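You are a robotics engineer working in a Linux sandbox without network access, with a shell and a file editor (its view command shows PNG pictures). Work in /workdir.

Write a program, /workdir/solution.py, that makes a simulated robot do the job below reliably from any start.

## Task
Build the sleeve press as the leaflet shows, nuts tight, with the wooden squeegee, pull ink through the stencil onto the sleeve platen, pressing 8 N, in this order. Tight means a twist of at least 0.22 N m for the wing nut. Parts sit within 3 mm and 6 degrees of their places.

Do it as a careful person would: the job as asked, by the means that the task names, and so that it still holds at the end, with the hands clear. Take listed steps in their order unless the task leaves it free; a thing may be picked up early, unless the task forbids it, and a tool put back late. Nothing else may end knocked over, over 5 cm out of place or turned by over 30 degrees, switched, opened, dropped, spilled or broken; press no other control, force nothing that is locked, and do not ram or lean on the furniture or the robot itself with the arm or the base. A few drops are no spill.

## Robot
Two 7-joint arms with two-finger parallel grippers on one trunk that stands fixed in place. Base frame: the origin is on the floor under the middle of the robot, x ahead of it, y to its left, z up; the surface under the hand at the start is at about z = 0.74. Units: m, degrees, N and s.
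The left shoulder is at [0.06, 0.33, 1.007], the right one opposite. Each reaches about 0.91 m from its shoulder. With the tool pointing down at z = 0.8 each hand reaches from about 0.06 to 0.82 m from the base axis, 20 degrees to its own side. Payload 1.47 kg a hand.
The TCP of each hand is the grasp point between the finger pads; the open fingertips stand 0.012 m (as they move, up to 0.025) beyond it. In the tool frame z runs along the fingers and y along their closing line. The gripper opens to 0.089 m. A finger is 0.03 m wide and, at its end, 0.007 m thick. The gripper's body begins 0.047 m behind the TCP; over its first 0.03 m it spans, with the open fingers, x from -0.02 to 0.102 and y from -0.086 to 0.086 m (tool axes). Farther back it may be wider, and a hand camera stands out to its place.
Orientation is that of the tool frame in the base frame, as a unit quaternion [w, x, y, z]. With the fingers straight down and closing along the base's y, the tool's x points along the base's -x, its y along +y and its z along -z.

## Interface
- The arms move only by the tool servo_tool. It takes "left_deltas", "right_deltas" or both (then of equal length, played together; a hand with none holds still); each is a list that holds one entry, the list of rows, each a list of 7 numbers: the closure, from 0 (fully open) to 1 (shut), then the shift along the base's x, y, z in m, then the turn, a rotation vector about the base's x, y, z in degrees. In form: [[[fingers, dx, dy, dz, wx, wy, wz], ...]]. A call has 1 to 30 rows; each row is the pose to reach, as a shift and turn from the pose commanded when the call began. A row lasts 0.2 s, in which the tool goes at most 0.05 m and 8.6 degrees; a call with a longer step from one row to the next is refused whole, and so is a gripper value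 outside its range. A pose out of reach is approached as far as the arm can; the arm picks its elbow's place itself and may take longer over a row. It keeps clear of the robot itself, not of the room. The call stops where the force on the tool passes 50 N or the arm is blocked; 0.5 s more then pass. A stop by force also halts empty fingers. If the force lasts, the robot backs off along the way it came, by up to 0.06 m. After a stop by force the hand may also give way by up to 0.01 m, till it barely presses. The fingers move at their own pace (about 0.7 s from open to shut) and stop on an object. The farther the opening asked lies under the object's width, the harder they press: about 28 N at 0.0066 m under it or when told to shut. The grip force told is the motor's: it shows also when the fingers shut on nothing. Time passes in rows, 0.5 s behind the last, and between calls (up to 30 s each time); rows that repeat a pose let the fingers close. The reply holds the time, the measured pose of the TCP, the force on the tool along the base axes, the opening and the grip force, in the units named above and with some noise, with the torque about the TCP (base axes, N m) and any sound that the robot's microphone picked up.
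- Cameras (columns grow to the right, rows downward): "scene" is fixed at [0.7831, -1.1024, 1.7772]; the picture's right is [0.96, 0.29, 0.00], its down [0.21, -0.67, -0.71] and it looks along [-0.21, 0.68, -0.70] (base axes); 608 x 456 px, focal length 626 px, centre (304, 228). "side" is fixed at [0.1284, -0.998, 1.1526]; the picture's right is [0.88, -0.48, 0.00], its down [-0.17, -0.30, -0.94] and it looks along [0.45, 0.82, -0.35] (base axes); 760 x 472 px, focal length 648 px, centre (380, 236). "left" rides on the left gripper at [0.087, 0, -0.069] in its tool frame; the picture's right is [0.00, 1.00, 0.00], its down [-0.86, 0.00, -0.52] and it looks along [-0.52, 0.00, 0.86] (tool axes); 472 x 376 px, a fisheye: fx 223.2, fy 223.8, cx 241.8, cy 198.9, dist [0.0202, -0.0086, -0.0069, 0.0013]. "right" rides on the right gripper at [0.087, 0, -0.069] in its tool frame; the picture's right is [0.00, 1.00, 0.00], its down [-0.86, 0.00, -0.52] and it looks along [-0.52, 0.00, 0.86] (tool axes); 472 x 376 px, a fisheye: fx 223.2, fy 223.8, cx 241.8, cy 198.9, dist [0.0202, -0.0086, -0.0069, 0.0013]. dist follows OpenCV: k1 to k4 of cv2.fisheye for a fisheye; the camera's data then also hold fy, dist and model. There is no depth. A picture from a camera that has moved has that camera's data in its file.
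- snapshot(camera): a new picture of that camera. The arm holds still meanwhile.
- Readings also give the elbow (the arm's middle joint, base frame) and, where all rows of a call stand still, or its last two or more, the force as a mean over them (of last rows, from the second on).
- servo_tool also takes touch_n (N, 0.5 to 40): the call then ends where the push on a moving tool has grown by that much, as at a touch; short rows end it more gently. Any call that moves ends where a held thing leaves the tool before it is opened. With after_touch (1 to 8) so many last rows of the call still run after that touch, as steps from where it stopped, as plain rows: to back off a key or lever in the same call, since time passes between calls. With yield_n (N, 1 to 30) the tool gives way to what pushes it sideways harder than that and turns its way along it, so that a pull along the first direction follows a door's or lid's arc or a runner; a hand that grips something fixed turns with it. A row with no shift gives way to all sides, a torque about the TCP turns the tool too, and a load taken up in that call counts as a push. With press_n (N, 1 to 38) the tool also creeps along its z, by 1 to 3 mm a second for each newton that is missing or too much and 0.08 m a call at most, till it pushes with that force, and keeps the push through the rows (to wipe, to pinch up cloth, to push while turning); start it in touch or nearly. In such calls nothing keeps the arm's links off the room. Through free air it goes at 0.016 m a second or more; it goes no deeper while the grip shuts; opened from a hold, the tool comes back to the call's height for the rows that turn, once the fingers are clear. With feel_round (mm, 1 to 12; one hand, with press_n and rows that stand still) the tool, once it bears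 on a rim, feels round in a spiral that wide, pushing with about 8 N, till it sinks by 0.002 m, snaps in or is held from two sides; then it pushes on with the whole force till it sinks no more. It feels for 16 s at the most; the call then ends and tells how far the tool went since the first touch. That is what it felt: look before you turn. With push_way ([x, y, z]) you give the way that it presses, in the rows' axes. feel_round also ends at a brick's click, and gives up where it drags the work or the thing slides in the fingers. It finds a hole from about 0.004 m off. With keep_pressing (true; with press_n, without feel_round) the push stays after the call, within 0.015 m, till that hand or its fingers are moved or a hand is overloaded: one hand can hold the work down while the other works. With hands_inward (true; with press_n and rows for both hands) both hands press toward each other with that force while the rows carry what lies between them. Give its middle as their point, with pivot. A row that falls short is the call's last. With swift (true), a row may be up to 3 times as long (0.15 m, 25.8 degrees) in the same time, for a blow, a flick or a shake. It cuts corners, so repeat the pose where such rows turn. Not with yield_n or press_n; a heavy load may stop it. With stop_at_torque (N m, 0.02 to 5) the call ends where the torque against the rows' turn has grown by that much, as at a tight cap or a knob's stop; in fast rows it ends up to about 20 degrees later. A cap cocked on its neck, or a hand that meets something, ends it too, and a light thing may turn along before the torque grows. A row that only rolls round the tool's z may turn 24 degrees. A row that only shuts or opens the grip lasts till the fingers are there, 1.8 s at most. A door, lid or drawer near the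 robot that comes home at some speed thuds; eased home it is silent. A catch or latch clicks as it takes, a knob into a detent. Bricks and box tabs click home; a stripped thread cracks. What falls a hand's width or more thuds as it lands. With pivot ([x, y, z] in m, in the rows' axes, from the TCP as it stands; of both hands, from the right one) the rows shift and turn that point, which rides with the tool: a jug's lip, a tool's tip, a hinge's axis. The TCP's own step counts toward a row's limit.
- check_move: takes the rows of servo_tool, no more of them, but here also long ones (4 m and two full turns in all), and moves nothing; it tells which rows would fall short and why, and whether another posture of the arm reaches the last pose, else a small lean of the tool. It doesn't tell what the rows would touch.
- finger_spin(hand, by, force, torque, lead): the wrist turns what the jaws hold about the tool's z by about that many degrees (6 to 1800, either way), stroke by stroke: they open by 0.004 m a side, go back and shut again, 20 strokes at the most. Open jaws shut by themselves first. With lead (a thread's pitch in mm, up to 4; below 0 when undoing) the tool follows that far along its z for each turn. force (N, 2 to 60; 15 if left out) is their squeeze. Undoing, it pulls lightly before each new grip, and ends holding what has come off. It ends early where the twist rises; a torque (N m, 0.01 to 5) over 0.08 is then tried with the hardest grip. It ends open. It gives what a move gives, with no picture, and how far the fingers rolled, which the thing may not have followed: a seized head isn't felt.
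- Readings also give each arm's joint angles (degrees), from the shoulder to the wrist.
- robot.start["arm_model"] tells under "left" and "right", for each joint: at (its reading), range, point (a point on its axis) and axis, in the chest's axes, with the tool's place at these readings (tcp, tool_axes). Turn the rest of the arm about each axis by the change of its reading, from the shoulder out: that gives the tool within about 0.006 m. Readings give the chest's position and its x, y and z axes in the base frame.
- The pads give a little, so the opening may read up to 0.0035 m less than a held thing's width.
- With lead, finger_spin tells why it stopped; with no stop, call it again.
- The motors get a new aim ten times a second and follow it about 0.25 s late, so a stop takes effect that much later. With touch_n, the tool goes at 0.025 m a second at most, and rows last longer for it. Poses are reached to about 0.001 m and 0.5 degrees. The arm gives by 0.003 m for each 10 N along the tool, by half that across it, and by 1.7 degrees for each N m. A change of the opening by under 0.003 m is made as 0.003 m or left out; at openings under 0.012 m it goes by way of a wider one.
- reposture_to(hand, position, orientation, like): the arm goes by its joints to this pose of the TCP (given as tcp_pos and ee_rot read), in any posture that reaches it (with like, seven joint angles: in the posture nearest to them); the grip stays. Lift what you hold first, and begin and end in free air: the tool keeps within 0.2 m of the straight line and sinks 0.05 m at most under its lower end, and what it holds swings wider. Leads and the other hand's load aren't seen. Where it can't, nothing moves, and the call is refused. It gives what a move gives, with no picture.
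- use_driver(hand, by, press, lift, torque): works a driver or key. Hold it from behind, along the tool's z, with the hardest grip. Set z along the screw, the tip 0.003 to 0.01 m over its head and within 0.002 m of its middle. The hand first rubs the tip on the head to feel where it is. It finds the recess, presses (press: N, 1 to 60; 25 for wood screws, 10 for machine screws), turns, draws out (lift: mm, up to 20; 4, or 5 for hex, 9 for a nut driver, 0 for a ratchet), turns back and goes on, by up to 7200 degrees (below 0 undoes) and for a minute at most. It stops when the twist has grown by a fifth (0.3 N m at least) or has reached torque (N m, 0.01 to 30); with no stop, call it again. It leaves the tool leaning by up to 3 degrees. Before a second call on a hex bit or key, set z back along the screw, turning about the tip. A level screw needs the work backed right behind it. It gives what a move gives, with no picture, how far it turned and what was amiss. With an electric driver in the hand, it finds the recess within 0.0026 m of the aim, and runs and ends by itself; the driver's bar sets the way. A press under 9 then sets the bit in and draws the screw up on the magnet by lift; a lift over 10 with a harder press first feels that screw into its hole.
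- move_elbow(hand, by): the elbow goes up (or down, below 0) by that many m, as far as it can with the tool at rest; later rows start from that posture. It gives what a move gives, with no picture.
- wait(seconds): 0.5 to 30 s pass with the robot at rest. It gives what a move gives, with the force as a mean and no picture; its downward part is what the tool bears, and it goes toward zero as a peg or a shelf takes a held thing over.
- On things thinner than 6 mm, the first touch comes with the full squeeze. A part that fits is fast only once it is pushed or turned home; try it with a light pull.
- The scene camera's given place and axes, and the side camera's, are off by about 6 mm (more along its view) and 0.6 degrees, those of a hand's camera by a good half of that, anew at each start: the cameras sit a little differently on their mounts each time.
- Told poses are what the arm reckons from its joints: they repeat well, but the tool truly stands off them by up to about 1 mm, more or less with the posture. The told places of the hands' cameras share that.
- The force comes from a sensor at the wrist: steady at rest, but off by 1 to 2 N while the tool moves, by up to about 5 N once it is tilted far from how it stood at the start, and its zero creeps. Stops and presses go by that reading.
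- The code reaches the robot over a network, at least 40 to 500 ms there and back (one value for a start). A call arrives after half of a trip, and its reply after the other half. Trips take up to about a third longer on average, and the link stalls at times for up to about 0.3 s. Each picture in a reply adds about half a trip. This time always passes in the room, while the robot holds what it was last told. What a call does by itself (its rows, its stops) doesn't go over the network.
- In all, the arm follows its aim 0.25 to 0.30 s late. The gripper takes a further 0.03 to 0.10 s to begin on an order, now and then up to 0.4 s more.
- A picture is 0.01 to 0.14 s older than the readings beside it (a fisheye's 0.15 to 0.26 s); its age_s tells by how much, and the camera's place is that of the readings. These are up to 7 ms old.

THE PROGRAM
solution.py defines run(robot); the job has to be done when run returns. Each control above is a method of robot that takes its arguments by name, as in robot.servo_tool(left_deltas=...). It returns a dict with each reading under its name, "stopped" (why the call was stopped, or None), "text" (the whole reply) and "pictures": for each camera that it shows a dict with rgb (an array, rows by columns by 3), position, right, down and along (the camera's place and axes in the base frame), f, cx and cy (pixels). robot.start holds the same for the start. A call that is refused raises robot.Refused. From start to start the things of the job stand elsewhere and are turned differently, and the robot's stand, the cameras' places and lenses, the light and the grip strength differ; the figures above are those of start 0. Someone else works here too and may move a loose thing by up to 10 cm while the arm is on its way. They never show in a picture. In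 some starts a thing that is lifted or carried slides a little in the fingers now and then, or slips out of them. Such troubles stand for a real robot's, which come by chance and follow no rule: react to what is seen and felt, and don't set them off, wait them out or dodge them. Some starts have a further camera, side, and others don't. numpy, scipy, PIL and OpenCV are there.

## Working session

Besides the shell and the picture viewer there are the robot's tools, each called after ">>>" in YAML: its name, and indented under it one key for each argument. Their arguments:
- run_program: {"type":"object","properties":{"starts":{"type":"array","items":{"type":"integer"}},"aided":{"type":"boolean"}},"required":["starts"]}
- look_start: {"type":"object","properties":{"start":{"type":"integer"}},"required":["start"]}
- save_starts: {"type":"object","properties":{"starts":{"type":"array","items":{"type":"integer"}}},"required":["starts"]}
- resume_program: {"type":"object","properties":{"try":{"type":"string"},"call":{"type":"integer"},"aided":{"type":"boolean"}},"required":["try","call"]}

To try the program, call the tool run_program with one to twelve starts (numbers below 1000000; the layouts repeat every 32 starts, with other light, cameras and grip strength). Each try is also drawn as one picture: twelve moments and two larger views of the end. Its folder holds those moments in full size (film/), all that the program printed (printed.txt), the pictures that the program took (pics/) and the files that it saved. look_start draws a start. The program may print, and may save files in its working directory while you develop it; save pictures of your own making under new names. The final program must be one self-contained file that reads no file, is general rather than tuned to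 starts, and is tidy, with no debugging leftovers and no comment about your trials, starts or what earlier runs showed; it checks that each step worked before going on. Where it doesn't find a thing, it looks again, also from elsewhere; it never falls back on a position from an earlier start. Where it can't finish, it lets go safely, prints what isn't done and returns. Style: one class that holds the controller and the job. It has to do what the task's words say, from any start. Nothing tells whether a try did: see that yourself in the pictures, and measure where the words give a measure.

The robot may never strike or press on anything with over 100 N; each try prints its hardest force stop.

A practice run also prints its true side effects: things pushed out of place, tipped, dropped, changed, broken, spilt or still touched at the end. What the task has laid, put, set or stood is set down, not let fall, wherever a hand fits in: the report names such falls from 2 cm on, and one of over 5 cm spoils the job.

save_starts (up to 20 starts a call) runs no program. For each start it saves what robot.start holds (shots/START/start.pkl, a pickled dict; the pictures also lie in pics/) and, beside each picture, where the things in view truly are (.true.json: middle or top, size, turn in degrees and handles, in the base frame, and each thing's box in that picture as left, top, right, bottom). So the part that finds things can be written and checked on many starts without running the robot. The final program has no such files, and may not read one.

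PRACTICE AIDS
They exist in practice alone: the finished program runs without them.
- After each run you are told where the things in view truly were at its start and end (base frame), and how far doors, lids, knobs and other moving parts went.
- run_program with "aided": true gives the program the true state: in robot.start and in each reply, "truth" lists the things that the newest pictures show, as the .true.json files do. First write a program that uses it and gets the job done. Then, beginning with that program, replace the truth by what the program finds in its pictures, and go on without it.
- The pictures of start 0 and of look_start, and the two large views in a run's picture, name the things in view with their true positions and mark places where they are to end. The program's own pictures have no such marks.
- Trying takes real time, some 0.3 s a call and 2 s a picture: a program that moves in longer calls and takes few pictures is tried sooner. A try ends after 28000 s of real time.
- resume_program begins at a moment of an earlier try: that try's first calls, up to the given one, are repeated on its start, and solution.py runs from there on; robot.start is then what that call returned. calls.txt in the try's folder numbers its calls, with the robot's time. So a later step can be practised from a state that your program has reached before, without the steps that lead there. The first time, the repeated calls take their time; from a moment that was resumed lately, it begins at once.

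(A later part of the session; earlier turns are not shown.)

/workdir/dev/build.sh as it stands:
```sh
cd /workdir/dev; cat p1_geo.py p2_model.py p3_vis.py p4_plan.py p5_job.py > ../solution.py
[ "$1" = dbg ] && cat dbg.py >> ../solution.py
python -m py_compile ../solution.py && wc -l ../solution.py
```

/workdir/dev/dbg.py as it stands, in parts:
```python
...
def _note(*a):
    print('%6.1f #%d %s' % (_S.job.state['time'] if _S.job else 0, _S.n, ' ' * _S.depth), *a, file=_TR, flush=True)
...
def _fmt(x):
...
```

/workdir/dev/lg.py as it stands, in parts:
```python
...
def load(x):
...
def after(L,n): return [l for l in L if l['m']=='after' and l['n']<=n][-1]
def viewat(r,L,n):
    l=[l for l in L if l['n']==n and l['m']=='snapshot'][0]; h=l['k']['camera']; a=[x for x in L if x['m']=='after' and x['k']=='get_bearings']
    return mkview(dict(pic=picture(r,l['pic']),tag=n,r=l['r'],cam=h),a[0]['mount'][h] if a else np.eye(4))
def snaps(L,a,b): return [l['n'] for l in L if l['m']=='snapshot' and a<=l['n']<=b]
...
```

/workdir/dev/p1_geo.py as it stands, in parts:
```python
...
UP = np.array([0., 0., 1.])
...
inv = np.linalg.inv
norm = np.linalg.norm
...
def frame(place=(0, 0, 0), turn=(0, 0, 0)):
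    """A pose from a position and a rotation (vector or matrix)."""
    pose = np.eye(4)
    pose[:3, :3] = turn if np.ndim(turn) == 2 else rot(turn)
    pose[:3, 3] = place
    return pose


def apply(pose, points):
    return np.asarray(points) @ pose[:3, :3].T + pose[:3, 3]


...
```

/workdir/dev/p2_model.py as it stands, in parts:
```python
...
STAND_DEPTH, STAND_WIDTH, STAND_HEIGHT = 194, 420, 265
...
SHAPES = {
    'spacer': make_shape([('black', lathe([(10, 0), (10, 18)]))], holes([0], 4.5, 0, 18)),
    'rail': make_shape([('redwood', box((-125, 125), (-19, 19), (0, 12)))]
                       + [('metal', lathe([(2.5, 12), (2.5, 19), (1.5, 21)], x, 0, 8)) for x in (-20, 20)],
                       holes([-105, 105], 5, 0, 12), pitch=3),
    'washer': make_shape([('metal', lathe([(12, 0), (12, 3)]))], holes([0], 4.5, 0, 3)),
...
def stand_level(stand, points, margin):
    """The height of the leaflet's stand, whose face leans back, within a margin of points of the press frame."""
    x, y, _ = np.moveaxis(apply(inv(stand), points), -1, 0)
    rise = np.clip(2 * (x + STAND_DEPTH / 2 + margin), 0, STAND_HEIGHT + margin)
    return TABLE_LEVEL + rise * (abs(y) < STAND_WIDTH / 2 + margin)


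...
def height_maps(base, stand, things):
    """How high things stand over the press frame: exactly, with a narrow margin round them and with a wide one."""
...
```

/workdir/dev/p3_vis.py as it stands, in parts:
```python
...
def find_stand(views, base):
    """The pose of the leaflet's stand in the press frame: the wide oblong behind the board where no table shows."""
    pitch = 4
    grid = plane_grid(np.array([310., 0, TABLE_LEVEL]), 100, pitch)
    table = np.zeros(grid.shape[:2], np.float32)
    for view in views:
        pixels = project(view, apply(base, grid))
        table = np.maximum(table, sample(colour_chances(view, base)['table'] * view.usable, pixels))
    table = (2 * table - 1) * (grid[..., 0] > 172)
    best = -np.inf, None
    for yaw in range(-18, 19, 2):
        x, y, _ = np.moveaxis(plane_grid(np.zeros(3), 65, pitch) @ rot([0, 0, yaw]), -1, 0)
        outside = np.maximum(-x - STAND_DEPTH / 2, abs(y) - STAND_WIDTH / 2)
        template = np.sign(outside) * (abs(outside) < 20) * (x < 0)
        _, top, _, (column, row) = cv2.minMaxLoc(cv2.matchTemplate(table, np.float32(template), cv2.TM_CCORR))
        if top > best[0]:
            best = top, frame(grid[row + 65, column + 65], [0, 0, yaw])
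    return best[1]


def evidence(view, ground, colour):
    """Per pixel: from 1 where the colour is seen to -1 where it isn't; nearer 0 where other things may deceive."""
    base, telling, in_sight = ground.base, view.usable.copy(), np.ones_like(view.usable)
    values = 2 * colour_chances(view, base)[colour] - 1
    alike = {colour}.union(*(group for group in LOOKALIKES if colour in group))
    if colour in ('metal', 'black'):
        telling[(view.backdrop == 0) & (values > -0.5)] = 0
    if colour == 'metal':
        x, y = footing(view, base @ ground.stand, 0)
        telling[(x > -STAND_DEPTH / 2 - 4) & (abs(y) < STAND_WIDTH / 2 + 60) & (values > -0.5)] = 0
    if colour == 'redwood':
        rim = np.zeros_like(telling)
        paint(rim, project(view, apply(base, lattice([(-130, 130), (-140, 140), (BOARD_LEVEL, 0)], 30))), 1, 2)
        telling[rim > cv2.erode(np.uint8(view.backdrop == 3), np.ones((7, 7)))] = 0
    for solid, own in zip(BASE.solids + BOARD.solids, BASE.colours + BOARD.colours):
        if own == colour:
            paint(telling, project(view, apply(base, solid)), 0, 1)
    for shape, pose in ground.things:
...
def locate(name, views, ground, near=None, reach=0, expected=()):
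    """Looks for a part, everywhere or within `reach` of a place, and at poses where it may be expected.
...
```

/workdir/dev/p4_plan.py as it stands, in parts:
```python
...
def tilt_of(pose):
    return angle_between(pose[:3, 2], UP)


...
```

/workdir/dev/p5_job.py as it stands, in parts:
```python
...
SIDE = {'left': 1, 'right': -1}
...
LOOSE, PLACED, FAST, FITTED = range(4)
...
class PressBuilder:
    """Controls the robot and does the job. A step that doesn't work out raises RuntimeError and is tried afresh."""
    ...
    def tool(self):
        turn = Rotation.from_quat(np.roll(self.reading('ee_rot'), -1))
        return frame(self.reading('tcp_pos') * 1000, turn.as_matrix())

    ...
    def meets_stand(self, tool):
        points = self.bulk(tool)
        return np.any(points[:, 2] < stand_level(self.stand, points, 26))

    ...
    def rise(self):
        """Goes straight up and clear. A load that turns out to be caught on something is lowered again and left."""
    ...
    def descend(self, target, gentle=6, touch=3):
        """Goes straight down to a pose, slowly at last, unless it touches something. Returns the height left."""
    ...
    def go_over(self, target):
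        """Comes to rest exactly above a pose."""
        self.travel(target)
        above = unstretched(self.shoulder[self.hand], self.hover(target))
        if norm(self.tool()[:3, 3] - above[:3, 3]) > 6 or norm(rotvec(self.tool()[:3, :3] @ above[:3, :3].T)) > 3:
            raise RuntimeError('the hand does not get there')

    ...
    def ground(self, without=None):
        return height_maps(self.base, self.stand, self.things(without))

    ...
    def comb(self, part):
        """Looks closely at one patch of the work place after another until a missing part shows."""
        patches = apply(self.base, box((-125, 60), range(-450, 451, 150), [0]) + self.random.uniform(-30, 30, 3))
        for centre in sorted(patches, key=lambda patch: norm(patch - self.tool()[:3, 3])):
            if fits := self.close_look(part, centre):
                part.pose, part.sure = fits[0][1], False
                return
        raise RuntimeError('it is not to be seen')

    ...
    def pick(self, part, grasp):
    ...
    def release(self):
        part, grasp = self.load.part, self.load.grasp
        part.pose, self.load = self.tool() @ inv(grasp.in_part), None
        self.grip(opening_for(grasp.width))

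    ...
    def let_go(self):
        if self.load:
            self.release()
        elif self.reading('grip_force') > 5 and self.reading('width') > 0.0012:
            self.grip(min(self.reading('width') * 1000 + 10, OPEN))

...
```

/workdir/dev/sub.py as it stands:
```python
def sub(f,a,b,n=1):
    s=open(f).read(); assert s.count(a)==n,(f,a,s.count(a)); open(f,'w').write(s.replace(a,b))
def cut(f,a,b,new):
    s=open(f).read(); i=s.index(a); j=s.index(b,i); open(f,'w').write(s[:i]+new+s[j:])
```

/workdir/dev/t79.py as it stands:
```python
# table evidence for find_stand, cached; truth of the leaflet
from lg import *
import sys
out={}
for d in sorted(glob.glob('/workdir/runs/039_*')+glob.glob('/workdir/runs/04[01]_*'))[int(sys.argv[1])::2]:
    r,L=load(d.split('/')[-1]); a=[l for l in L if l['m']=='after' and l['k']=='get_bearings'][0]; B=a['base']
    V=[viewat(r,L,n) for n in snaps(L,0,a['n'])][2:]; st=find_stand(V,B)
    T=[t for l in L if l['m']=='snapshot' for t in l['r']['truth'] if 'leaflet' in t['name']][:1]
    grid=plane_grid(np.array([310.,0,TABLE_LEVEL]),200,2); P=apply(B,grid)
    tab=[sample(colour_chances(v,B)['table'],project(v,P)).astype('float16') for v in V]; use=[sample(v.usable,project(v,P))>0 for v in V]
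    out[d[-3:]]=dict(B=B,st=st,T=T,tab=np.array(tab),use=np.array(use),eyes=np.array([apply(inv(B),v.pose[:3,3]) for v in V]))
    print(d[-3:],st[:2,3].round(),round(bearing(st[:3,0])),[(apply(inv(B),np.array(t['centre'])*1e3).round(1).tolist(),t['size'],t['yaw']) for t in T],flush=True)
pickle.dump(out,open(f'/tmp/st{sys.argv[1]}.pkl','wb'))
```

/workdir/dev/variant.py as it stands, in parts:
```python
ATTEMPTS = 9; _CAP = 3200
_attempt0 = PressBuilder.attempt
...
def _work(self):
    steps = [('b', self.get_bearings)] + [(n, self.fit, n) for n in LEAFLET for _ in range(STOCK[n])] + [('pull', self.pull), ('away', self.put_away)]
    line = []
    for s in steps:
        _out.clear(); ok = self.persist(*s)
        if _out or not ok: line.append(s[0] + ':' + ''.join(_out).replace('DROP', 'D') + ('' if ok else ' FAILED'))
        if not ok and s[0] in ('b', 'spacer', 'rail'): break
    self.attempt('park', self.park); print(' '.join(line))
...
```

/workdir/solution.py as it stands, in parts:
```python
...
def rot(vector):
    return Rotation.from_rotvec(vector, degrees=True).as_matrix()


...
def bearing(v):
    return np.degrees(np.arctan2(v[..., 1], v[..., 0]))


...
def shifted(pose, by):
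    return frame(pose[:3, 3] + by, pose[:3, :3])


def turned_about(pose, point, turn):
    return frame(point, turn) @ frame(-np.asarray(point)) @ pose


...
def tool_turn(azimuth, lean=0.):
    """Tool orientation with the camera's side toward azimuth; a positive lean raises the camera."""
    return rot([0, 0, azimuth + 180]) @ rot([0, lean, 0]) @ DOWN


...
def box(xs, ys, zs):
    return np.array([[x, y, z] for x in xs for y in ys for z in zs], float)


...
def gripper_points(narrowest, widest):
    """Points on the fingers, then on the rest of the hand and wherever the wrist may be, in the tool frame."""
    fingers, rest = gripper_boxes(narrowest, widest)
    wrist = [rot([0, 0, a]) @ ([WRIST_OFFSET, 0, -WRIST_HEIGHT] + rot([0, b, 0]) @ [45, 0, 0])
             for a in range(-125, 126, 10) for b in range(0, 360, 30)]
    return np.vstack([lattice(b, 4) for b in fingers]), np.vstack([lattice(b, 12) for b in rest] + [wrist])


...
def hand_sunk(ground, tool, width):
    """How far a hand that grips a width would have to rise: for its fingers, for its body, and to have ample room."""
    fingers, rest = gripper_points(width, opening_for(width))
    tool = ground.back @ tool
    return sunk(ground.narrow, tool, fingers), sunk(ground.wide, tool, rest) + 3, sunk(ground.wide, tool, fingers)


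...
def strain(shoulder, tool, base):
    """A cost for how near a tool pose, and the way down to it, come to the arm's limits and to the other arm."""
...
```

```bash
cd /workdir/dev; python3 - <<'EOF'
from sub import *
sub('p3_vis.py',"for yaw in range(-18, 19, 2):","for yaw in range(-18, 19):")
sub('p3_vis.py',"outside = np.maximum(-x - STAND_DEPTH / 2, abs(y) - STAND_WIDTH / 2)","outside = np.maximum(-x - STAND_DEPTH / 2 + 6, abs(y) - STAND_WIDTH / 2)")
sub('p3_vis.py',"telling[(x > -STAND_DEPTH / 2 - 4)","telling[(x > -STAND_DEPTH / 2 - 6)")
sub('p5_job.py',"stand_level(self.stand, points, 26)","stand_level(self.stand, points, 22)")
EOF
(python3 t79.py 0 >/tmp/o0 & python3 t79.py 1 >/tmp/o1; wait); python3 - <<'EOF'
from lg import *
S={**pickle.load(open('/tmp/st0.pkl','rb')),**pickle.load(open('/tmp/st1.pkl','rb'))}; E=[]
for k,s in S.items():
    if s['T']:
        t=s['T'][0]; T=inv(s['B'])@frame(np.array(t['centre'])*1e3,UP*(t['yaw']+90))
        E.append(apply(inv(T)@s['st'],[[-97,y,0] for y in(-210,0,210)])[:,0]+96.5)
E=np.array(E); print(E.mean(0).round(1),E.std(0).round(1),E.min(0).round(1),E.max(0).round(1))
pickle.dump({k:s['st'] for k,s in S.items()},open('/tmp/stands2.pkl','wb'))
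r,L=load('041_start637'); st=S['637']['st']
for a,b,near in ((484,500,None),(501,507,(201,-123,-22)),(508,524,None),(618,634,None),(635,641,(197,-112,-22)),(659,675,None),(703,709,(184,-118,-22))):
    A=after(L,b); B=A['base']; V=[viewat(r,L,n) for n in snaps(L,a,b)]; P=apply(B,[183,-117,-20])
    g=height_maps(B,st,[(SHAPES[p['name']],p['pose']) for p in A['parts'] if p['pose'] is not None and not(p['name']=='nut' and p['stage']<3)])
    F=locate('nut',V,g,*((apply(B,near),130) if near else ()))
    print(a,len(V),[(int(norm(f.centre-P)),float(round(f.agreement,2)),float(round(f.support,2)),int(tilt_of(f.pose))) for f in F[:3]])
r,L=load('040_start603'); st=S['603']['st']; P=np.array([630,38,749.])
for a,b,near in ((162,167,1),(168,184,0),(185,201,0),(211,228,0)):
    A=after(L,b); B=A['base']; V=[viewat(r,L,n) for n in snaps(L,a,b)]
    g=height_maps(B,st,[(SHAPES[p['name']],p['pose']) for p in A['parts'] if p['pose'] is not None and not(p['name']=='spacer' and p['stage']<3)])
    F=locate('spacer',V,g,*((apply(B,[105,105,0]),130) if near else ()))
    print(a,len(V),[(int(norm(f.centre-P)),float(round(f.agreement,2)),float(round(f.support,2)),int(tilt_of(f.pose))) for f in F[:3]])
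EOF
```

```text
[-0.8 -1.1 -1.5] [1.9 1.4 1.8] [-6.  -3.9 -5.4] [3.  1.7 1.5]
484 8 [(650, 0.41, 0.42, 119), (387, 0.22, 0.38, 1), (433, 0.21, 0.3, 174)]
501 3 [(1, 0.61, 0.71, 0)]
508 8 [(584, 0.37, 0.34, 118), (520, 0.0, 0.63, 1), (391, 0.32, 0.22, 91)]
618 8 [(10, 0.2, 0.59, 77), (438, 0.26, 0.39, 0), (390, 0.3, 0.34, 5)]
635 3 [(1, 0.63, 0.71, 0)]
659 8 [(388, 0.28, 0.34, 4), (438, 0.37, 0.22, 0), (645, 0.42, 0.14, 118)]
703 3 [(1, 0.61, 0.66, 0)]
162 3 [(1, 0.92, 0.56, 89)]
168 8 [(1, 0.72, 0.78, 89), (391, 0.64, 0.23, 90), (390, 0.5, 0.21, 89)]
185 8 [(1, 0.8, 0.72, 89), (393, 0.49, 0.26, 90), (400, 0.29, 0.26, 89)]
211 8 [(1, 0.81, 0.66, 90), (382, 0.0, 0.34, 0)]
```

```bash
cd /workdir/dev; python3 - <<'EOF'
from sub import *
sub('p5_job.py',"box((-125, 60), range(-450, 451, 150), [0])","box((-120, 90), range(-450, 451, 150), [0])")
EOF
cp variant_nat.txt variant.py; sed -i "s/('away', self.put_away)\]/('away', self.put_away), ('over', self.look_over)]/" variant.py variant_nat.txt; sed -i 's/_CAP = 3200/_CAP = 3600/' variant.py; cat >> variant.py <<'EOF'

_rng = np.random.default_rng(_START); _K = _START // 32 - 20
_MOVE = {642: ['platen', 'spacer'], 645: ['rail', 'screen'], 647: ['washer', 'riser'], 651: ['platen', 'rail'], 654: ['spacer', 'screen'], 659: ['riser', 'washer'], 660: ['platen'], 664: ['screen']}.get(_START, [])
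_todo = {660: {'spacer', 'washer'}, 664: {'nut', 'pad'}, 669: {'spacer', 'nut'}, 667: {'washer', 'fork'}}.get(_START, set())
_fit0 = PressBuilder.fit; _S.staging = False
def _fit(self, name):
    before = [p for p in self.parts if p.stage == FITTED]
    _fit0(self, name)
    if name in _MOVE:
        part = [p for p in self.parts if p.stage == FITTED and p.name == name and not any(p is q for q in before)][0]
        seat = part.pose; part.stage = LOOSE; _S.staging = True
        try:
            plan = self.plan(part, [inv(self.base) @ seat]); self.pick(part, plan.grasp); _MOVE.remove(name)
            way = self.base[:3, :3] @ rot(UP * (_rng.uniform(130, 230) if name in ('rail', 'spacer', 'washer') else _rng.choice([90, -90]) + _rng.uniform(-30, 30))) @ [_rng.uniform(40, 85), 0, 0]
            T = turned_about(shifted(plan.grasp.tool, way), plan.grasp.tool[:3, 3] + way, UP * _rng.uniform(-25, 25))
            self.go_over(T); self.descend(shifted(T, UP * -35), 60); _note('MOVED', name, _fmt(self.tool())); self.release(); self.rise()
        except RuntimeError as e:
            _note('STAGING FAILED', e); self.let_go(); self.rise()
        part.pose, part.stage, part.sure = seat, FITTED, False; _S.staging = False
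PressBuilder.fit = _fit
_pick0 = PressBuilder.pick
def _pick(self, part, grasp):
    _pick0(self, part, grasp)
    if part.name not in _todo or _S.staging: return
    sh = self.shoulder[self.hand]; held = apply(inv(grasp.in_part), SHAPES[part.name].edge); g = self.ground(part)
    for _ in range(200):
        spot = apply(self.stand, [-STAND_DEPTH / 2 - _rng.uniform(14, 30), SIDE[self.hand] * _rng.uniform(-60, 200), 0])
        if spot[0] < 180: continue
        turn = rot(self.base[:3, 1] * -_rng.choice([0, 10, 20])) @ tool_turn(bearing(self.base[:3, 0]) + _rng.choice([90, -90, 60, -60]), 0)
        low = min(np.min(held @ turn[2]), np.min(gripper_points(grasp.width, grasp.width + 9)[0] @ turn[2]))
        T = frame(apply(self.base, spot) - [*(turn @ held.mean(0))[:2], low - _rng.uniform(3, 18)], turn)
        if strain(sh, T, self.base) < 5 and max(hand_sunk(g, T, grasp.width)[:2]) < 0: break
    else: _note('NO STRIP SPOT'); return
    _todo.discard(part.name)
    self.go_over(T); self.descend(T, 8); _note('DROP', part.name, _fmt(self.tool()))
    self.release(); self.rise(); part.pose = shifted(part.pose, self.base[:3, 0] * -70); part.sure = False
    raise RuntimeError('DROP')
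PressBuilder.pick = _pick
EOF
cp variant.py variant_move.txt; bash build.sh dbg
```

```text
2006 ../solution.py
```

>>> run_program:
  starts: [642,645,647,651,654,659,660,664,667,669]
  aided: true

```text
start 642: the program ran to its end; ended at 811 s after 433 calls; force stops 0; side effects: none; picture: runs/042_start642/film.png
truly, at the start (base frame, m): rail spacer middle [0.412, -0.309, 0.761], turned 129.0 degrees; rail washer middle [0.481, -0.305, 0.762], turned -90.0 degrees; rail spacer middle [0.348, -0.376, 0.761], turned -163.0 degrees; rail washer middle [0.481, -0.361, 0.762], turned -90.0 degrees; register rail middle [0.546, -0.245, 0.762], turned -90.0 degrees; platen riser middle [0.421, -0.237, 0.761], turned -90.0 degrees; sleeve platen middle [0.429, -0.162, 0.758], turned 82.0 degrees; sleeve screen middle [0.465, 0.415, 0.769], turned -90.0 degrees; wing nut middle [0.407, -0.366, 0.76], turned -42.0 degrees; screen pad middle [0.232, 0.448, 0.755], turned 174.0 degrees; wing nut middle [0.26, -0.16, 0.76], turned -127.0 degrees; screen pad middle [0.3, 0.576, 0.755], turned -99.0 degrees; register fork middle [0.298, 0.371, 0.76], turned -170.0 degrees; wooden squeegee middle [0.331, 0.253, 0.789], turned 46.0 degrees; press base middle [0.421, 0.06, 0.783], turned -90.0 degrees; press board middle [0.421, 0.06, 0.755], turned -90.0 degrees
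truly, at the end (base frame, m): rail spacer middle [0.46, -0.048, 0.779], turned 79.0 degrees; rail washer middle [0.481, -0.305, 0.762], turned -90.0 degrees; rail spacer middle [0.523, 0.169, 0.779], turned -155.0 degrees; rail washer middle [0.481, -0.361, 0.762], turned -90.0 degrees; register rail middle [0.525, 0.06, 0.825], turned -90.0 degrees; platen riser middle [0.421, -0.237, 0.761], turned -90.0 degrees; sleeve platen middle [0.429, -0.162, 0.758], turned 82.0 degrees; sleeve screen middle [0.465, 0.415, 0.769], turned -90.0 degrees; wing nut middle [0.409, -0.368, 0.76], turned -42.0 degrees; screen pad middle [0.232, 0.448, 0.755], turned 174.0 degrees; wing nut middle [0.258, -0.162, 0.759], turned -127.0 degrees; screen pad middle [0.3, 0.576, 0.755], turned -99.0 degrees; register fork middle [0.298, 0.371, 0.76], turned -170.0 degrees; wooden squeegee middle [0.331, 0.253, 0.789], turned 46.0 degrees; red t-shirt middle [0.46, -0.637, 0.766], its own corners (two of the hem, then the upper outer ends) [[0.452, -0.655, 0.741], [0.511, -0.621, 0.741], [0.547, -0.599, 0.745], [0.387, -0.703, 0.741]], the middle of its top edge [0.575, -0.637, 0.741], 24% lying open
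rail:......... FAILED
t=810 calls=433 pics=120 cpu=126 mem=275

start 645: the program ran to its end; ended at 3602 s after 1802 calls; force stops 0; side effects: none; picture: runs/042_start645/film.png
truly, at the start (base frame, m): rail spacer middle [0.59, -0.42, 0.761], turned 123.0 degrees; rail washer middle [0.631, -0.405, 0.762], turned -90.0 degrees; rail spacer middle [0.409, -0.33, 0.761], turned -76.0 degrees; rail washer middle [0.631, -0.461, 0.762], turned -90.0 degrees; register rail middle [0.696, -0.345, 0.762], turned -90.0 degrees; platen riser middle [0.571, -0.337, 0.761], turned -90.0 degrees; sleeve platen middle [0.571, -0.248, 0.758], turned -90.0 degrees; sleeve screen middle [0.615, 0.315, 0.769], turned -90.0 degrees; wing nut middle [0.41, -0.39, 0.76], turned 139.0 degrees; screen pad middle [0.427, 0.132, 0.767], turned -19.0 degrees; wing nut middle [0.492, -0.487, 0.76], turned 150.0 degrees; screen pad middle [0.405, 0.357, 0.767], turned -64.0 degrees; register fork middle [0.403, 0.236, 0.758], turned -165.0 degrees; wooden squeegee middle [0.536, 0.145, 0.789], turned 148.0 degrees; press base middle [0.571, -0.04, 0.783], turned -90.0 degrees; press board middle [0.571, -0.04, 0.755], turned -90.0 degrees
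truly, at the end (base frame, m): rail spacer middle [0.675, 0.064, 0.779], turned 142.0 degrees; rail washer middle [0.676, 0.064, 0.801], turned -82.0 degrees; rail spacer middle [0.676, -0.146, 0.779], turned -113.0 degrees; rail washer middle [0.676, -0.146, 0.802], turned -90.0 degrees; register rail middle [0.676, -0.04, 0.798], turned -90.0 degrees; platen riser middle [0.567, -0.041, 0.779], turned -90.0 degrees; sleeve platen middle [0.567, -0.041, 0.793], turned -90.0 degrees; sleeve screen middle [0.561, 0.016, 0.816], turned -110.0 degrees; wing nut middle [0.675, -0.146, 0.813], turned 177.0 degrees; screen pad middle [0.462, -0.095, 0.792], turned 92.0 degrees; wing nut middle [0.676, 0.064, 0.813], turned 169.0 degrees; register fork middle [0.676, -0.04, 0.812], turned -90.0 degrees; wooden squeegee middle [0.536, 0.144, 0.789], turned 148.0 degrees; press base middle [0.572, -0.04, 0.783], turned -90.0 degrees; press board middle [0.571, -0.04, 0.755], turned -90.0 degrees; press leaflet middle [0.893, -0.022, 0.873], turned -87.0 degrees
wing nut tightened with 0.64 N m
wing nut tightened with 0.42 N m
stopped 'cap'
t=3602 calls=1803 pics=543 cpu=298 mem=273

start 647: the program ran to its end; ended at 1795 s after 1084 calls; force stops 0; side effects: none; picture: runs/042_start647/film.png
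truly, at the start (base frame, m): rail spacer middle [0.55, -0.368, 0.761], turned -176.0 degrees; rail washer middle [0.631, -0.305, 0.762], turned -90.0 degrees; rail spacer middle [0.408, -0.057, 0.761], turned -86.0 degrees; rail washer middle [0.631, -0.361, 0.762], turned -90.0 degrees; register rail middle [0.696, -0.245, 0.762], turned -90.0 degrees; platen riser middle [0.459, -0.281, 0.761], turned -116.0 degrees; sleeve platen middle [0.571, -0.148, 0.758], turned -90.0 degrees; sleeve screen middle [0.615, 0.415, 0.769], turned -90.0 degrees; wing nut middle [0.578, -0.293, 0.76], turned -179.0 degrees; screen pad middle [0.411, -0.01, 0.767], turned 5.0 degrees; wing nut middle [0.409, -0.171, 0.76], turned -2.0 degrees; screen pad middle [0.453, 0.374, 0.767], turned -55.0 degrees; register fork middle [0.393, 0.323, 0.748], turned -91.0 degrees; wooden squeegee middle [0.561, 0.258, 0.789], turned 87.0 degrees; press base middle [0.571, 0.06, 0.783], turned -90.0 degrees; press board middle [0.571, 0.06, 0.755], turned -90.0 degrees
truly, at the end (base frame, m): rail washer middle [0.676, -0.045, 0.802], turned -87.0 degrees; rail spacer middle [0.676, -0.044, 0.779], turned -83.0 degrees; rail washer middle [0.676, 0.165, 0.802], turned -69.0 degrees; register rail middle [0.675, 0.061, 0.798], turned -90.0 degrees; platen riser middle [0.567, 0.061, 0.779], turned -90.0 degrees; sleeve platen middle [0.566, 0.06, 0.793], turned -90.0 degrees; sleeve screen middle [0.575, 0.06, 0.809], turned -90.0 degrees; wing nut middle [0.675, 0.165, 0.813], turned -118.0 degrees; screen pad middle [0.461, 0.005, 0.792], turned -70.0 degrees; wing nut middle [0.675, -0.045, 0.813], turned 3.0 degrees; screen pad middle [0.461, 0.115, 0.792], turned 94.0 degrees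; register fork middle [0.675, 0.061, 0.812], turned 90.0 degrees; wooden squeegee middle [0.561, 0.258, 0.789], turned 87.0 degrees
wing nut tightened with 0.47 N m
wing nut tightened with 0.48 N m
stroke pulled with 7.9 N; 100% of the print shows
nut:. platen:.
t=1795 calls=1084 pics=212 cpu=111 mem=273

start 651: the program ran to its end; ended at 1898 s after 1043 calls; force stops 0; side effects: none; picture: runs/042_start651/film.png
truly, at the start (base frame, m): rail spacer middle [0.669, -0.306, 0.749], turned 86.0 degrees; rail washer middle [0.531, -0.305, 0.762], turned -90.0 degrees; rail spacer middle [0.314, -0.004, 0.761], turned 89.0 degrees; rail washer middle [0.531, -0.361, 0.762], turned -90.0 degrees; register rail middle [0.596, -0.245, 0.762], turned -90.0 degrees; platen riser middle [0.502, -0.26, 0.761], turned 88.0 degrees; sleeve platen middle [0.471, -0.148, 0.758], turned -90.0 degrees; sleeve screen middle [0.515, 0.415, 0.769], turned -90.0 degrees; wing nut middle [0.417, -0.333, 0.76], turned 85.0 degrees; screen pad middle [0.306, 0.393, 0.767], turned -107.0 degrees; wing nut middle [0.379, -0.299, 0.76], turned 105.0 degrees; screen pad middle [0.428, 0.3, 0.767], turned 145.0 degrees; register fork middle [0.441, 0.233, 0.76], turned 18.0 degrees; wooden squeegee middle [0.31, 0.249, 0.789], turned -53.0 degrees; press base middle [0.471, 0.06, 0.783], turned -90.0 degrees; press board middle [0.471, 0.06, 0.755], turned -90.0 degrees
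truly, at the end (base frame, m): rail spacer middle [0.576, 0.164, 0.779], turned 117.0 degrees; rail washer middle [0.575, -0.046, 0.801], turned -86.0 degrees; rail spacer middle [0.576, -0.045, 0.779], turned 85.0 degrees; rail washer middle [0.576, 0.164, 0.801], turned -61.0 degrees; register rail middle [0.576, 0.06, 0.798], turned -90.0 degrees; platen riser middle [0.467, 0.059, 0.779], turned 90.0 degrees; sleeve platen middle [0.466, 0.059, 0.793], turned -90.0 degrees; sleeve screen middle [0.476, 0.059, 0.809], turned -90.0 degrees; wing nut middle [0.576, 0.165, 0.813], turned -21.0 degrees; screen pad middle [0.362, 0.115, 0.792], turned 90.0 degrees; wing nut middle [0.576, -0.045, 0.813], turned -16.0 degrees; screen pad middle [0.362, 0.005, 0.792], turned -139.0 degrees; register fork middle [0.576, 0.06, 0.811], turned -90.0 degrees; wooden squeegee middle [0.335, 0.249, 0.789], turned -54.0 degrees; red t-shirt middle [0.51, -0.637, 0.766], its own corners (two of the hem, then the upper outer ends) [[0.502, -0.655, 0.741], [0.561, -0.621, 0.741], [0.597, -0.599, 0.745], [0.437, -0.703, 0.741]], the middle of its top edge [0.625, -0.637, 0.741], 24% lying open
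wing nut tightened with 0.43 N m
wing nut tightened with 0.59 N m
stroke pulled with 8.1 N; 99% of the print shows
spacer:.. washer:. pad:.
t=1898 calls=1043 pics=211 cpu=127 mem=274

start 654: the program ran to its end; ended at 1850 s after 945 calls; force stops 0; side effects: none; picture: runs/042_start654/film.png
truly, at the start (base frame, m): rail spacer middle [0.587, -0.268, 0.761], turned 126.0 degrees; rail washer middle [0.631, -0.255, 0.762], turned -90.0 degrees; rail spacer middle [0.455, -0.205, 0.761], turned -179.0 degrees; rail washer middle [0.631, -0.311, 0.762], turned -90.0 degrees; register rail middle [0.696, -0.195, 0.762], turned -90.0 degrees; platen riser middle [0.512, -0.208, 0.761], turned -10.0 degrees; sleeve platen middle [0.571, -0.098, 0.758], turned -90.0 degrees; sleeve screen middle [0.615, 0.465, 0.769], turned -90.0 degrees; wing nut middle [0.441, -0.319, 0.76], turned 28.0 degrees; screen pad middle [0.463, 0.476, 0.767], turned 116.0 degrees; wing nut middle [0.397, -0.189, 0.75], turned 3.0 degrees; screen pad middle [0.515, 0.307, 0.767], turned 145.0 degrees; register fork middle [0.462, 0.411, 0.76], turned -127.0 degrees; wooden squeegee middle [0.611, 0.32, 0.789], turned -90.0 degrees; press base middle [0.571, 0.11, 0.783], turned -90.0 degrees; press board middle [0.571, 0.11, 0.755], turned -90.0 degrees
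truly, at the end (base frame, m): rail spacer middle [0.674, 0.217, 0.779], turned 137.0 degrees; rail washer middle [0.631, -0.255, 0.762], turned -90.0 degrees; rail spacer middle [0.591, 0.051, 0.779], turned 44.0 degrees; rail washer middle [0.631, -0.311, 0.762], turned -90.0 degrees; register rail middle [0.674, 0.111, 0.791], turned -90.0 degrees; platen riser middle [0.512, -0.208, 0.761], turned -10.0 degrees; sleeve platen middle [0.571, -0.098, 0.758], turned -90.0 degrees; sleeve screen middle [0.615, 0.465, 0.769], turned -90.0 degrees; wing nut middle [0.443, -0.318, 0.76], turned 28.0 degrees; screen pad middle [0.465, 0.479, 0.767], turned 46.0 degrees; wing nut middle [0.395, -0.189, 0.749], turned 5.0 degrees; screen pad middle [0.515, 0.308, 0.767], turned 59.0 degrees; register fork middle [0.462, 0.411, 0.76], turned -127.0 degrees; wooden squeegee middle [0.611, 0.32, 0.789], turned -90.0 degrees; red t-shirt middle [0.61, -0.587, 0.766], its own corners (two of the hem, then the upper outer ends) [[0.602, -0.605, 0.741], [0.661, -0.571, 0.741], [0.697, -0.549, 0.745], [0.537, -0.653, 0.741]], the middle of its top edge [0.725, -0.587, 0.741], 24% lying open
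rail:......... FAILED
t=1850 calls=945 pics=236 cpu=172 mem=273

start 659: the program ran to its end; ended at 3013 s after 1812 calls; force stops 0; side effects: none; picture: runs/042_start659/film.png
truly, at the start (base frame, m): rail spacer middle [0.538, -0.307, 0.761], turned -86.0 degrees; rail washer middle [0.681, -0.355, 0.762], turned -90.0 degrees; rail spacer middle [0.485, -0.356, 0.761], turned 146.0 degrees; rail washer middle [0.681, -0.411, 0.762], turned -90.0 degrees; register rail middle [0.845, -0.292, 0.759], turned 160.0 degrees; platen riser middle [0.621, -0.287, 0.761], turned -90.0 degrees; sleeve platen middle [0.5, -0.198, 0.758], turned 90.0 degrees; sleeve screen middle [0.665, 0.365, 0.769], turned -90.0 degrees; wing nut middle [0.451, -0.429, 0.75], turned 57.0 degrees; screen pad middle [0.509, 0.373, 0.767], turned -68.0 degrees; wing nut middle [0.579, -0.452, 0.749], turned -31.0 degrees; screen pad middle [0.455, 0.407, 0.767], turned 176.0 degrees; register fork middle [0.58, 0.217, 0.76], turned -73.0 degrees; wooden squeegee middle [0.661, 0.22, 0.789], turned -90.0 degrees; press base middle [0.621, 0.01, 0.783], turned -90.0 degrees; press board middle [0.621, 0.01, 0.755], turned -90.0 degrees
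truly, at the end (base frame, m): rail spacer middle [0.725, -0.095, 0.779], turned 58.0 degrees; rail washer middle [0.699, -0.067, 0.781], turned -88.0 degrees; rail spacer middle [0.726, 0.115, 0.779], turned 179.0 degrees; rail washer middle [0.726, 0.114, 0.802], turned 28.0 degrees; register rail middle [0.725, 0.01, 0.798], turned -91.0 degrees; platen riser middle [0.616, 0.01, 0.779], turned -90.0 degrees; sleeve platen middle [0.615, 0.01, 0.793], turned 91.0 degrees; sleeve screen middle [0.624, 0.01, 0.809], turned -90.0 degrees; wing nut middle [0.726, 0.115, 0.813], turned 56.0 degrees; screen pad middle [0.511, -0.044, 0.792], turned -80.0 degrees; wing nut middle [0.601, -0.355, 0.762], turned 161.0 degrees; screen pad middle [0.511, 0.066, 0.792], turned 97.0 degrees; register fork middle [0.725, 0.01, 0.812], turned 90.0 degrees; wooden squeegee middle [0.66, 0.221, 0.789], turned -91.0 degrees
wing nut tightened with 0.49 N m
stroke pulled with 7.3 N; 99% of the print shows
spacer:. nut:... nut:......... FAILED platen:.
t=3012 calls=1812 pics=592 cpu=521 mem=274

start 660: the program ran to its end; ended at 2033 s after 1022 calls; force stops 0; side effects: none; picture: runs/042_start660/film.png
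truly, at the start (base frame, m): rail spacer middle [0.524, -0.381, 0.761], turned 165.0 degrees; rail washer middle [0.531, -0.455, 0.762], turned -90.0 degrees; rail spacer middle [0.316, -0.41, 0.761], turned -78.0 degrees; rail washer middle [0.531, -0.511, 0.762], turned -90.0 degrees; register rail middle [0.596, -0.395, 0.762], turned -90.0 degrees; platen riser middle [0.385, -0.492, 0.761], turned 7.0 degrees; sleeve platen middle [0.471, -0.298, 0.758], turned -90.0 degrees; sleeve screen middle [0.515, 0.265, 0.769], turned -90.0 degrees; wing nut middle [0.387, -0.396, 0.76], turned -91.0 degrees; screen pad middle [0.342, 0.184, 0.767], turned -4.0 degrees; wing nut middle [0.313, -0.533, 0.76], turned 158.0 degrees; screen pad middle [0.399, 0.138, 0.767], turned 80.0 degrees; register fork middle [0.32, 0.338, 0.76], turned -66.0 degrees; wooden squeegee middle [0.511, 0.12, 0.789], turned -90.0 degrees; press base middle [0.471, -0.09, 0.783], turned -90.0 degrees; press board middle [0.471, -0.09, 0.755], turned -90.0 degrees
truly, at the end (base frame, m): rail spacer middle [0.575, -0.194, 0.779], turned 159.0 degrees; rail washer middle [0.575, -0.195, 0.801], turned -60.0 degrees; rail spacer middle [0.576, 0.015, 0.779], turned -66.0 degrees; rail washer middle [0.576, 0.016, 0.802], turned -91.0 degrees; register rail middle [0.576, -0.09, 0.798], turned -90.0 degrees; platen riser middle [0.467, -0.089, 0.779], turned 90.0 degrees; sleeve platen middle [0.465, -0.089, 0.793], turned -89.0 degrees; sleeve screen middle [0.474, -0.089, 0.809], turned -90.0 degrees; wing nut middle [0.575, -0.195, 0.813], turned 97.0 degrees; screen pad middle [0.361, -0.144, 0.792], turned 77.0 degrees; wing nut middle [0.576, 0.015, 0.813], turned -128.0 degrees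; screen pad middle [0.361, -0.034, 0.792], turned -107.0 degrees; register fork middle [0.576, -0.09, 0.812], turned 90.0 degrees; wooden squeegee middle [0.512, 0.119, 0.789], turned -90.0 degrees
wing nut tightened with 0.48 N m
wing nut tightened with 0.47 N m
stroke pulled with 8.8 N; 100% of the print shows
spacer:D washer:D pad:.
t=2032 calls=1022 pics=197 cpu=117 mem=274

start 664: the program ran to its end; ended at 1803 s after 1020 calls; force stops 0; side effects: none; picture: runs/042_start664/film.png
truly, at the start (base frame, m): rail spacer middle [0.581, -0.462, 0.749], turned 179.0 degrees; rail washer middle [0.631, -0.355, 0.762], turned -90.0 degrees; rail spacer middle [0.483, -0.417, 0.761], turned -22.0 degrees; rail washer middle [0.631, -0.411, 0.762], turned -90.0 degrees; register rail middle [0.696, -0.295, 0.762], turned -90.0 degrees; platen riser middle [0.431, -0.304, 0.761], turned 0.0 degrees; sleeve platen middle [0.571, -0.198, 0.758], turned -90.0 degrees; sleeve screen middle [0.615, 0.365, 0.769], turned -90.0 degrees; wing nut middle [0.411, -0.399, 0.76], turned -73.0 degrees; screen pad middle [0.371, -0.05, 0.755], turned -148.0 degrees; wing nut middle [0.579, -0.283, 0.76], turned 36.0 degrees; screen pad middle [0.384, 0.293, 0.761], turned 160.0 degrees; register fork middle [0.407, 0.457, 0.757], turned -15.0 degrees; wooden squeegee middle [0.557, 0.221, 0.789], turned 53.0 degrees; press base middle [0.571, 0.01, 0.783], turned -90.0 degrees; press board middle [0.571, 0.01, 0.755], turned -90.0 degrees
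truly, at the end (base frame, m): rail spacer middle [0.676, 0.115, 0.779], turned 88.0 degrees; rail washer middle [0.676, -0.094, 0.801], turned -90.0 degrees; rail spacer middle [0.676, -0.094, 0.779], turned -15.0 degrees; rail washer middle [0.676, 0.116, 0.801], turned 53.0 degrees; register rail middle [0.676, 0.011, 0.798], turned -90.0 degrees; platen riser middle [0.566, 0.011, 0.779], turned -90.0 degrees; sleeve platen middle [0.567, 0.011, 0.793], turned -90.0 degrees; sleeve screen middle [0.575, 0.011, 0.809], turned -90.0 degrees; wing nut middle [0.676, -0.095, 0.813], turned 155.0 degrees; screen pad middle [0.462, 0.065, 0.792], turned 171.0 degrees; wing nut middle [0.676, 0.115, 0.813], turned 64.0 degrees; screen pad middle [0.462, -0.045, 0.792], turned -138.0 degrees; register fork middle [0.676, 0.011, 0.811], turned 90.0 degrees; wooden squeegee middle [0.558, 0.22, 0.789], turned 54.0 degrees
wing nut tightened with 0.61 N m
wing nut tightened with 0.44 N m
stroke pulled with 7.3 N; 100% of the print shows
nut:D. nut:. pad:D pull:.
t=1803 calls=1020 pics=199 cpu=114 mem=273

start 667: the program ran to its end; ended at 1664 s after 978 calls; force stops 0; side effects: none; picture: runs/042_start667/film.png
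truly, at the start (base frame, m): rail spacer middle [0.273, -0.287, 0.761], turned -152.0 degrees; rail washer middle [0.481, -0.455, 0.762], turned -90.0 degrees; rail spacer middle [0.246, -0.357, 0.749], turned -90.0 degrees; rail washer middle [0.481, -0.511, 0.762], turned -90.0 degrees; register rail middle [0.64, -0.411, 0.759], turned 149.0 degrees; platen riser middle [0.414, -0.331, 0.761], turned 94.0 degrees; sleeve platen middle [0.267, -0.517, 0.758], turned 7.0 degrees; sleeve screen middle [0.465, 0.265, 0.769], turned -90.0 degrees; wing nut middle [0.424, -0.527, 0.76], turned 140.0 degrees; screen pad middle [0.312, 0.342, 0.767], turned -107.0 degrees; wing nut middle [0.472, -0.281, 0.76], turned 18.0 degrees; screen pad middle [0.28, 0.085, 0.767], turned 78.0 degrees; register fork middle [0.257, 0.222, 0.758], turned 165.0 degrees; wooden squeegee middle [0.384, 0.127, 0.789], turned 24.0 degrees; press base middle [0.421, -0.09, 0.783], turned -90.0 degrees; press board middle [0.421, -0.09, 0.755], turned -90.0 degrees
truly, at the end (base frame, m): rail spacer middle [0.526, -0.195, 0.779], turned -155.0 degrees; rail washer middle [0.525, -0.196, 0.802], turned 80.0 degrees; rail spacer middle [0.525, 0.015, 0.779], turned -36.0 degrees; rail washer middle [0.525, 0.015, 0.801], turned -90.0 degrees; register rail middle [0.526, -0.091, 0.798], turned -90.0 degrees; platen riser middle [0.417, -0.09, 0.779], turned 90.0 degrees; sleeve platen middle [0.416, -0.091, 0.793], turned 90.0 degrees; sleeve screen middle [0.425, -0.09, 0.809], turned -90.0 degrees; wing nut middle [0.525, 0.015, 0.813], turned -24.0 degrees; screen pad middle [0.311, -0.145, 0.792], turned -51.0 degrees; wing nut middle [0.525, -0.195, 0.813], turned -180.0 degrees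; screen pad middle [0.311, -0.035, 0.792], turned -124.0 degrees; register fork middle [0.526, -0.091, 0.812], turned 90.0 degrees; wooden squeegee middle [0.384, 0.126, 0.789], turned 25.0 degrees
wing nut tightened with 0.47 N m
wing nut tightened with 0.60 N m
stroke pulled with 8.9 N; 97% of the print shows
spacer:. washer:D fork:D
t=1664 calls=978 pics=191 cpu=111 mem=275

start 669: the program ran to its end; ended at 1672 s after 885 calls; force stops 0; side effects: none; picture: runs/042_start669/film.png
truly, at the start (base frame, m): rail spacer middle [0.271, -0.141, 0.761], turned 71.0 degrees; rail washer middle [0.481, -0.305, 0.762], turned -90.0 degrees; rail spacer middle [0.425, -0.371, 0.761], turned -8.0 degrees; rail washer middle [0.481, -0.361, 0.762], turned -90.0 degrees; register rail middle [0.631, -0.266, 0.759], turned -145.0 degrees; platen riser middle [0.35, -0.322, 0.761], turned 22.0 degrees; sleeve platen middle [0.421, -0.148, 0.758], turned -90.0 degrees; sleeve screen middle [0.465, 0.415, 0.769], turned -90.0 degrees; wing nut middle [0.275, -0.397, 0.75], turned 130.0 degrees; screen pad middle [0.408, 0.28, 0.767], turned 8.0 degrees; wing nut middle [0.336, -0.218, 0.76], turned -55.0 degrees; screen pad middle [0.355, 0.298, 0.767], turned -2.0 degrees; register fork middle [0.323, 0.407, 0.76], turned -70.0 degrees; wooden squeegee middle [0.26, 0.252, 0.789], turned -155.0 degrees; press base middle [0.421, 0.06, 0.783], turned -90.0 degrees; press board middle [0.421, 0.06, 0.755], turned -90.0 degrees
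truly, at the end (base frame, m): rail spacer middle [0.526, -0.046, 0.779], turned -24.0 degrees; rail washer middle [0.526, -0.046, 0.802], turned -90.0 degrees; rail spacer middle [0.526, 0.165, 0.779], turned -28.0 degrees; rail washer middle [0.526, 0.164, 0.801], turned -91.0 degrees; register rail middle [0.526, 0.06, 0.798], turned -90.0 degrees; platen riser middle [0.417, 0.06, 0.779], turned 90.0 degrees; sleeve platen middle [0.416, 0.059, 0.793], turned -90.0 degrees; sleeve screen middle [0.426, 0.059, 0.809], turned -90.0 degrees; wing nut middle [0.526, 0.164, 0.813], turned -22.0 degrees; screen pad middle [0.311, 0.005, 0.792], turned 47.0 degrees; wing nut middle [0.525, -0.046, 0.813], turned -66.0 degrees; screen pad middle [0.312, 0.115, 0.792], turned 43.0 degrees; register fork middle [0.526, 0.06, 0.812], turned 90.0 degrees; wooden squeegee middle [0.285, 0.25, 0.789], turned -155.0 degrees; red t-shirt middle [0.46, -0.637, 0.766], its own corners (two of the hem, then the upper outer ends) [[0.453, -0.655, 0.741], [0.511, -0.621, 0.741], [0.547, -0.599, 0.745], [0.387, -0.703, 0.741]], the middle of its top edge [0.575, -0.636, 0.741], 24% lying open
wing nut tightened with 0.59 N m
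wing nut tightened with 0.51 N m
stroke pulled with 7.7 N; 100% of the print shows
spacer:D nut:D
t=1672 calls=885 pics=173 cpu=104 mem=275
```

```bash
cd /workdir; cp dev/final_037.txt solution.py; cd dev; for s in 642 654 645 659; do echo "== $s"; grep "SETB\|MOVED\|STAGING" ../runs/042_start$s/trace.txt | sed 's/stopped in row [0-9]* ([a-z]* hand)://; s/; the comm.*//; s/  */ /g' | cut -c1-100 | head -19; done; grep -c DROP ../runs/042_*/trace.txt | tr '\n' ' '
```

```text
== 642
 219.3 #106 MOVED spacer <41.3 -110.1 28.1|0>
 292.3 #150 SETBACK rail the held thing left the tool
 377.1 #203 SETBACK rail it does not sit in its place
 401.3 #219 SETBACK rail the spacer seems to have been moved
 507.2 #268 SETBACK rail something is in the way
 552.3 #296 SETBACK rail something is in the way
 597.0 #324 SETBACK rail something is in the way
 639.7 #352 SETBACK rail something is in the way
 748.8 #398 SETBACK rail something is in the way
 795.2 #426 SETBACK rail something is in the way
== 654
 228.7 #102 MOVED spacer <22.1 -79.0 30.2|7>
 430.0 #205 SETBACK rail it does not sit in its place
 456.5 #221 SETBACK rail the spacer seems to have been moved
 676.5 #338 SETBACK rail it does not come to stand where it can be taken
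 937.8 #461 SETBACK rail it does not come to stand where it can be taken
1122.8 #566 SETBACK rail it does not come to stand where it can be taken
1308.1 #666 SETBACK rail the held thing left the tool
1384.6 #711 SETBACK rail the held thing left the tool
1632.6 #831 SETBACK rail the held thing left the tool
1845.8 #944 SETBACK rail it does not come to stand where it can be taken
== 645
 447.4 #208 MOVED rail <57.7 -8.9 50.6|0>
 477.6 #224 SETBACK washer the rail seems to have been moved
 588.7 #285 SETBACK washer it does not sit in its place
 857.9 #428 SETBACK nut the grip missed
1522.9 #745 SETBACK fork something is in the way of the fingers
2102.2 #1042 MOVED screen <2.1 126.3 71.5|0>
2140.5 #1064 SETBACK pull the screen seems to have been moved
2193.6 #1087 SETBACK pull the platen seems to have been moved
2202.2 #1093 SETBACK pull it is not where it was
2456.3 #1218 SETBACK pull it is not to be seen
2661.5 #1326 SETBACK pull it is not to be seen
2852.5 #1430 SETBACK pull it is not to be seen
3063.0 #1540 SETBACK pull it is not to be seen
3324.8 #1667 SETBACK pull it is not to be seen
3548.7 #1779 SETBACK pull it is not to be seen
== 659
 144.1 #73 SETBACK spacer the held thing left the tool
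 425.3 #256 MOVED washer <71.1 -76.6 55.2|0>
 511.6 #313 SETBACK nut there is no room for the fingers
 572.5 #353 SETBACK nut the held thing left the tool
 608.6 #379 SETBACK nut the held thing left the tool
 971.0 #582 SETBACK nut the washer seems to have been moved
 986.7 #593 SETBACK nut it is not where it was
1166.2 #701 SETBACK nut it is not to be seen
1399.2 #826 SETBACK nut it is not to be seen
1574.0 #934 SETBACK nut it is not to be seen
1749.5 #1042 SETBACK nut it is not to be seen
1935.5 #1152 SETBACK nut it is not to be seen
2177.2 #1279 SETBACK nut it is not to be seen
2355.7 #1387 SETBACK nut it is not to be seen
2537.6 #1503 MOVED riser <16.8 -46.4 26.8|0>
2559.9 #1521 SETBACK platen the riser seems to have been moved
../runs/042_start642/trace.txt:0 ../runs/042_start645/trace.txt:0 ../runs/042_start647/trace.txt:0 ../runs/042_start651/trace.txt:0 ../runs/042_start654/trace.txt:0 ../runs/042_start659/trace.txt:0 ../runs/042_start660/trace.txt:4 ../runs/042_start664/trace.txt:4 ../runs/042_start667/trace.txt:4 ../runs/042_start669/trace.txt:4 
```

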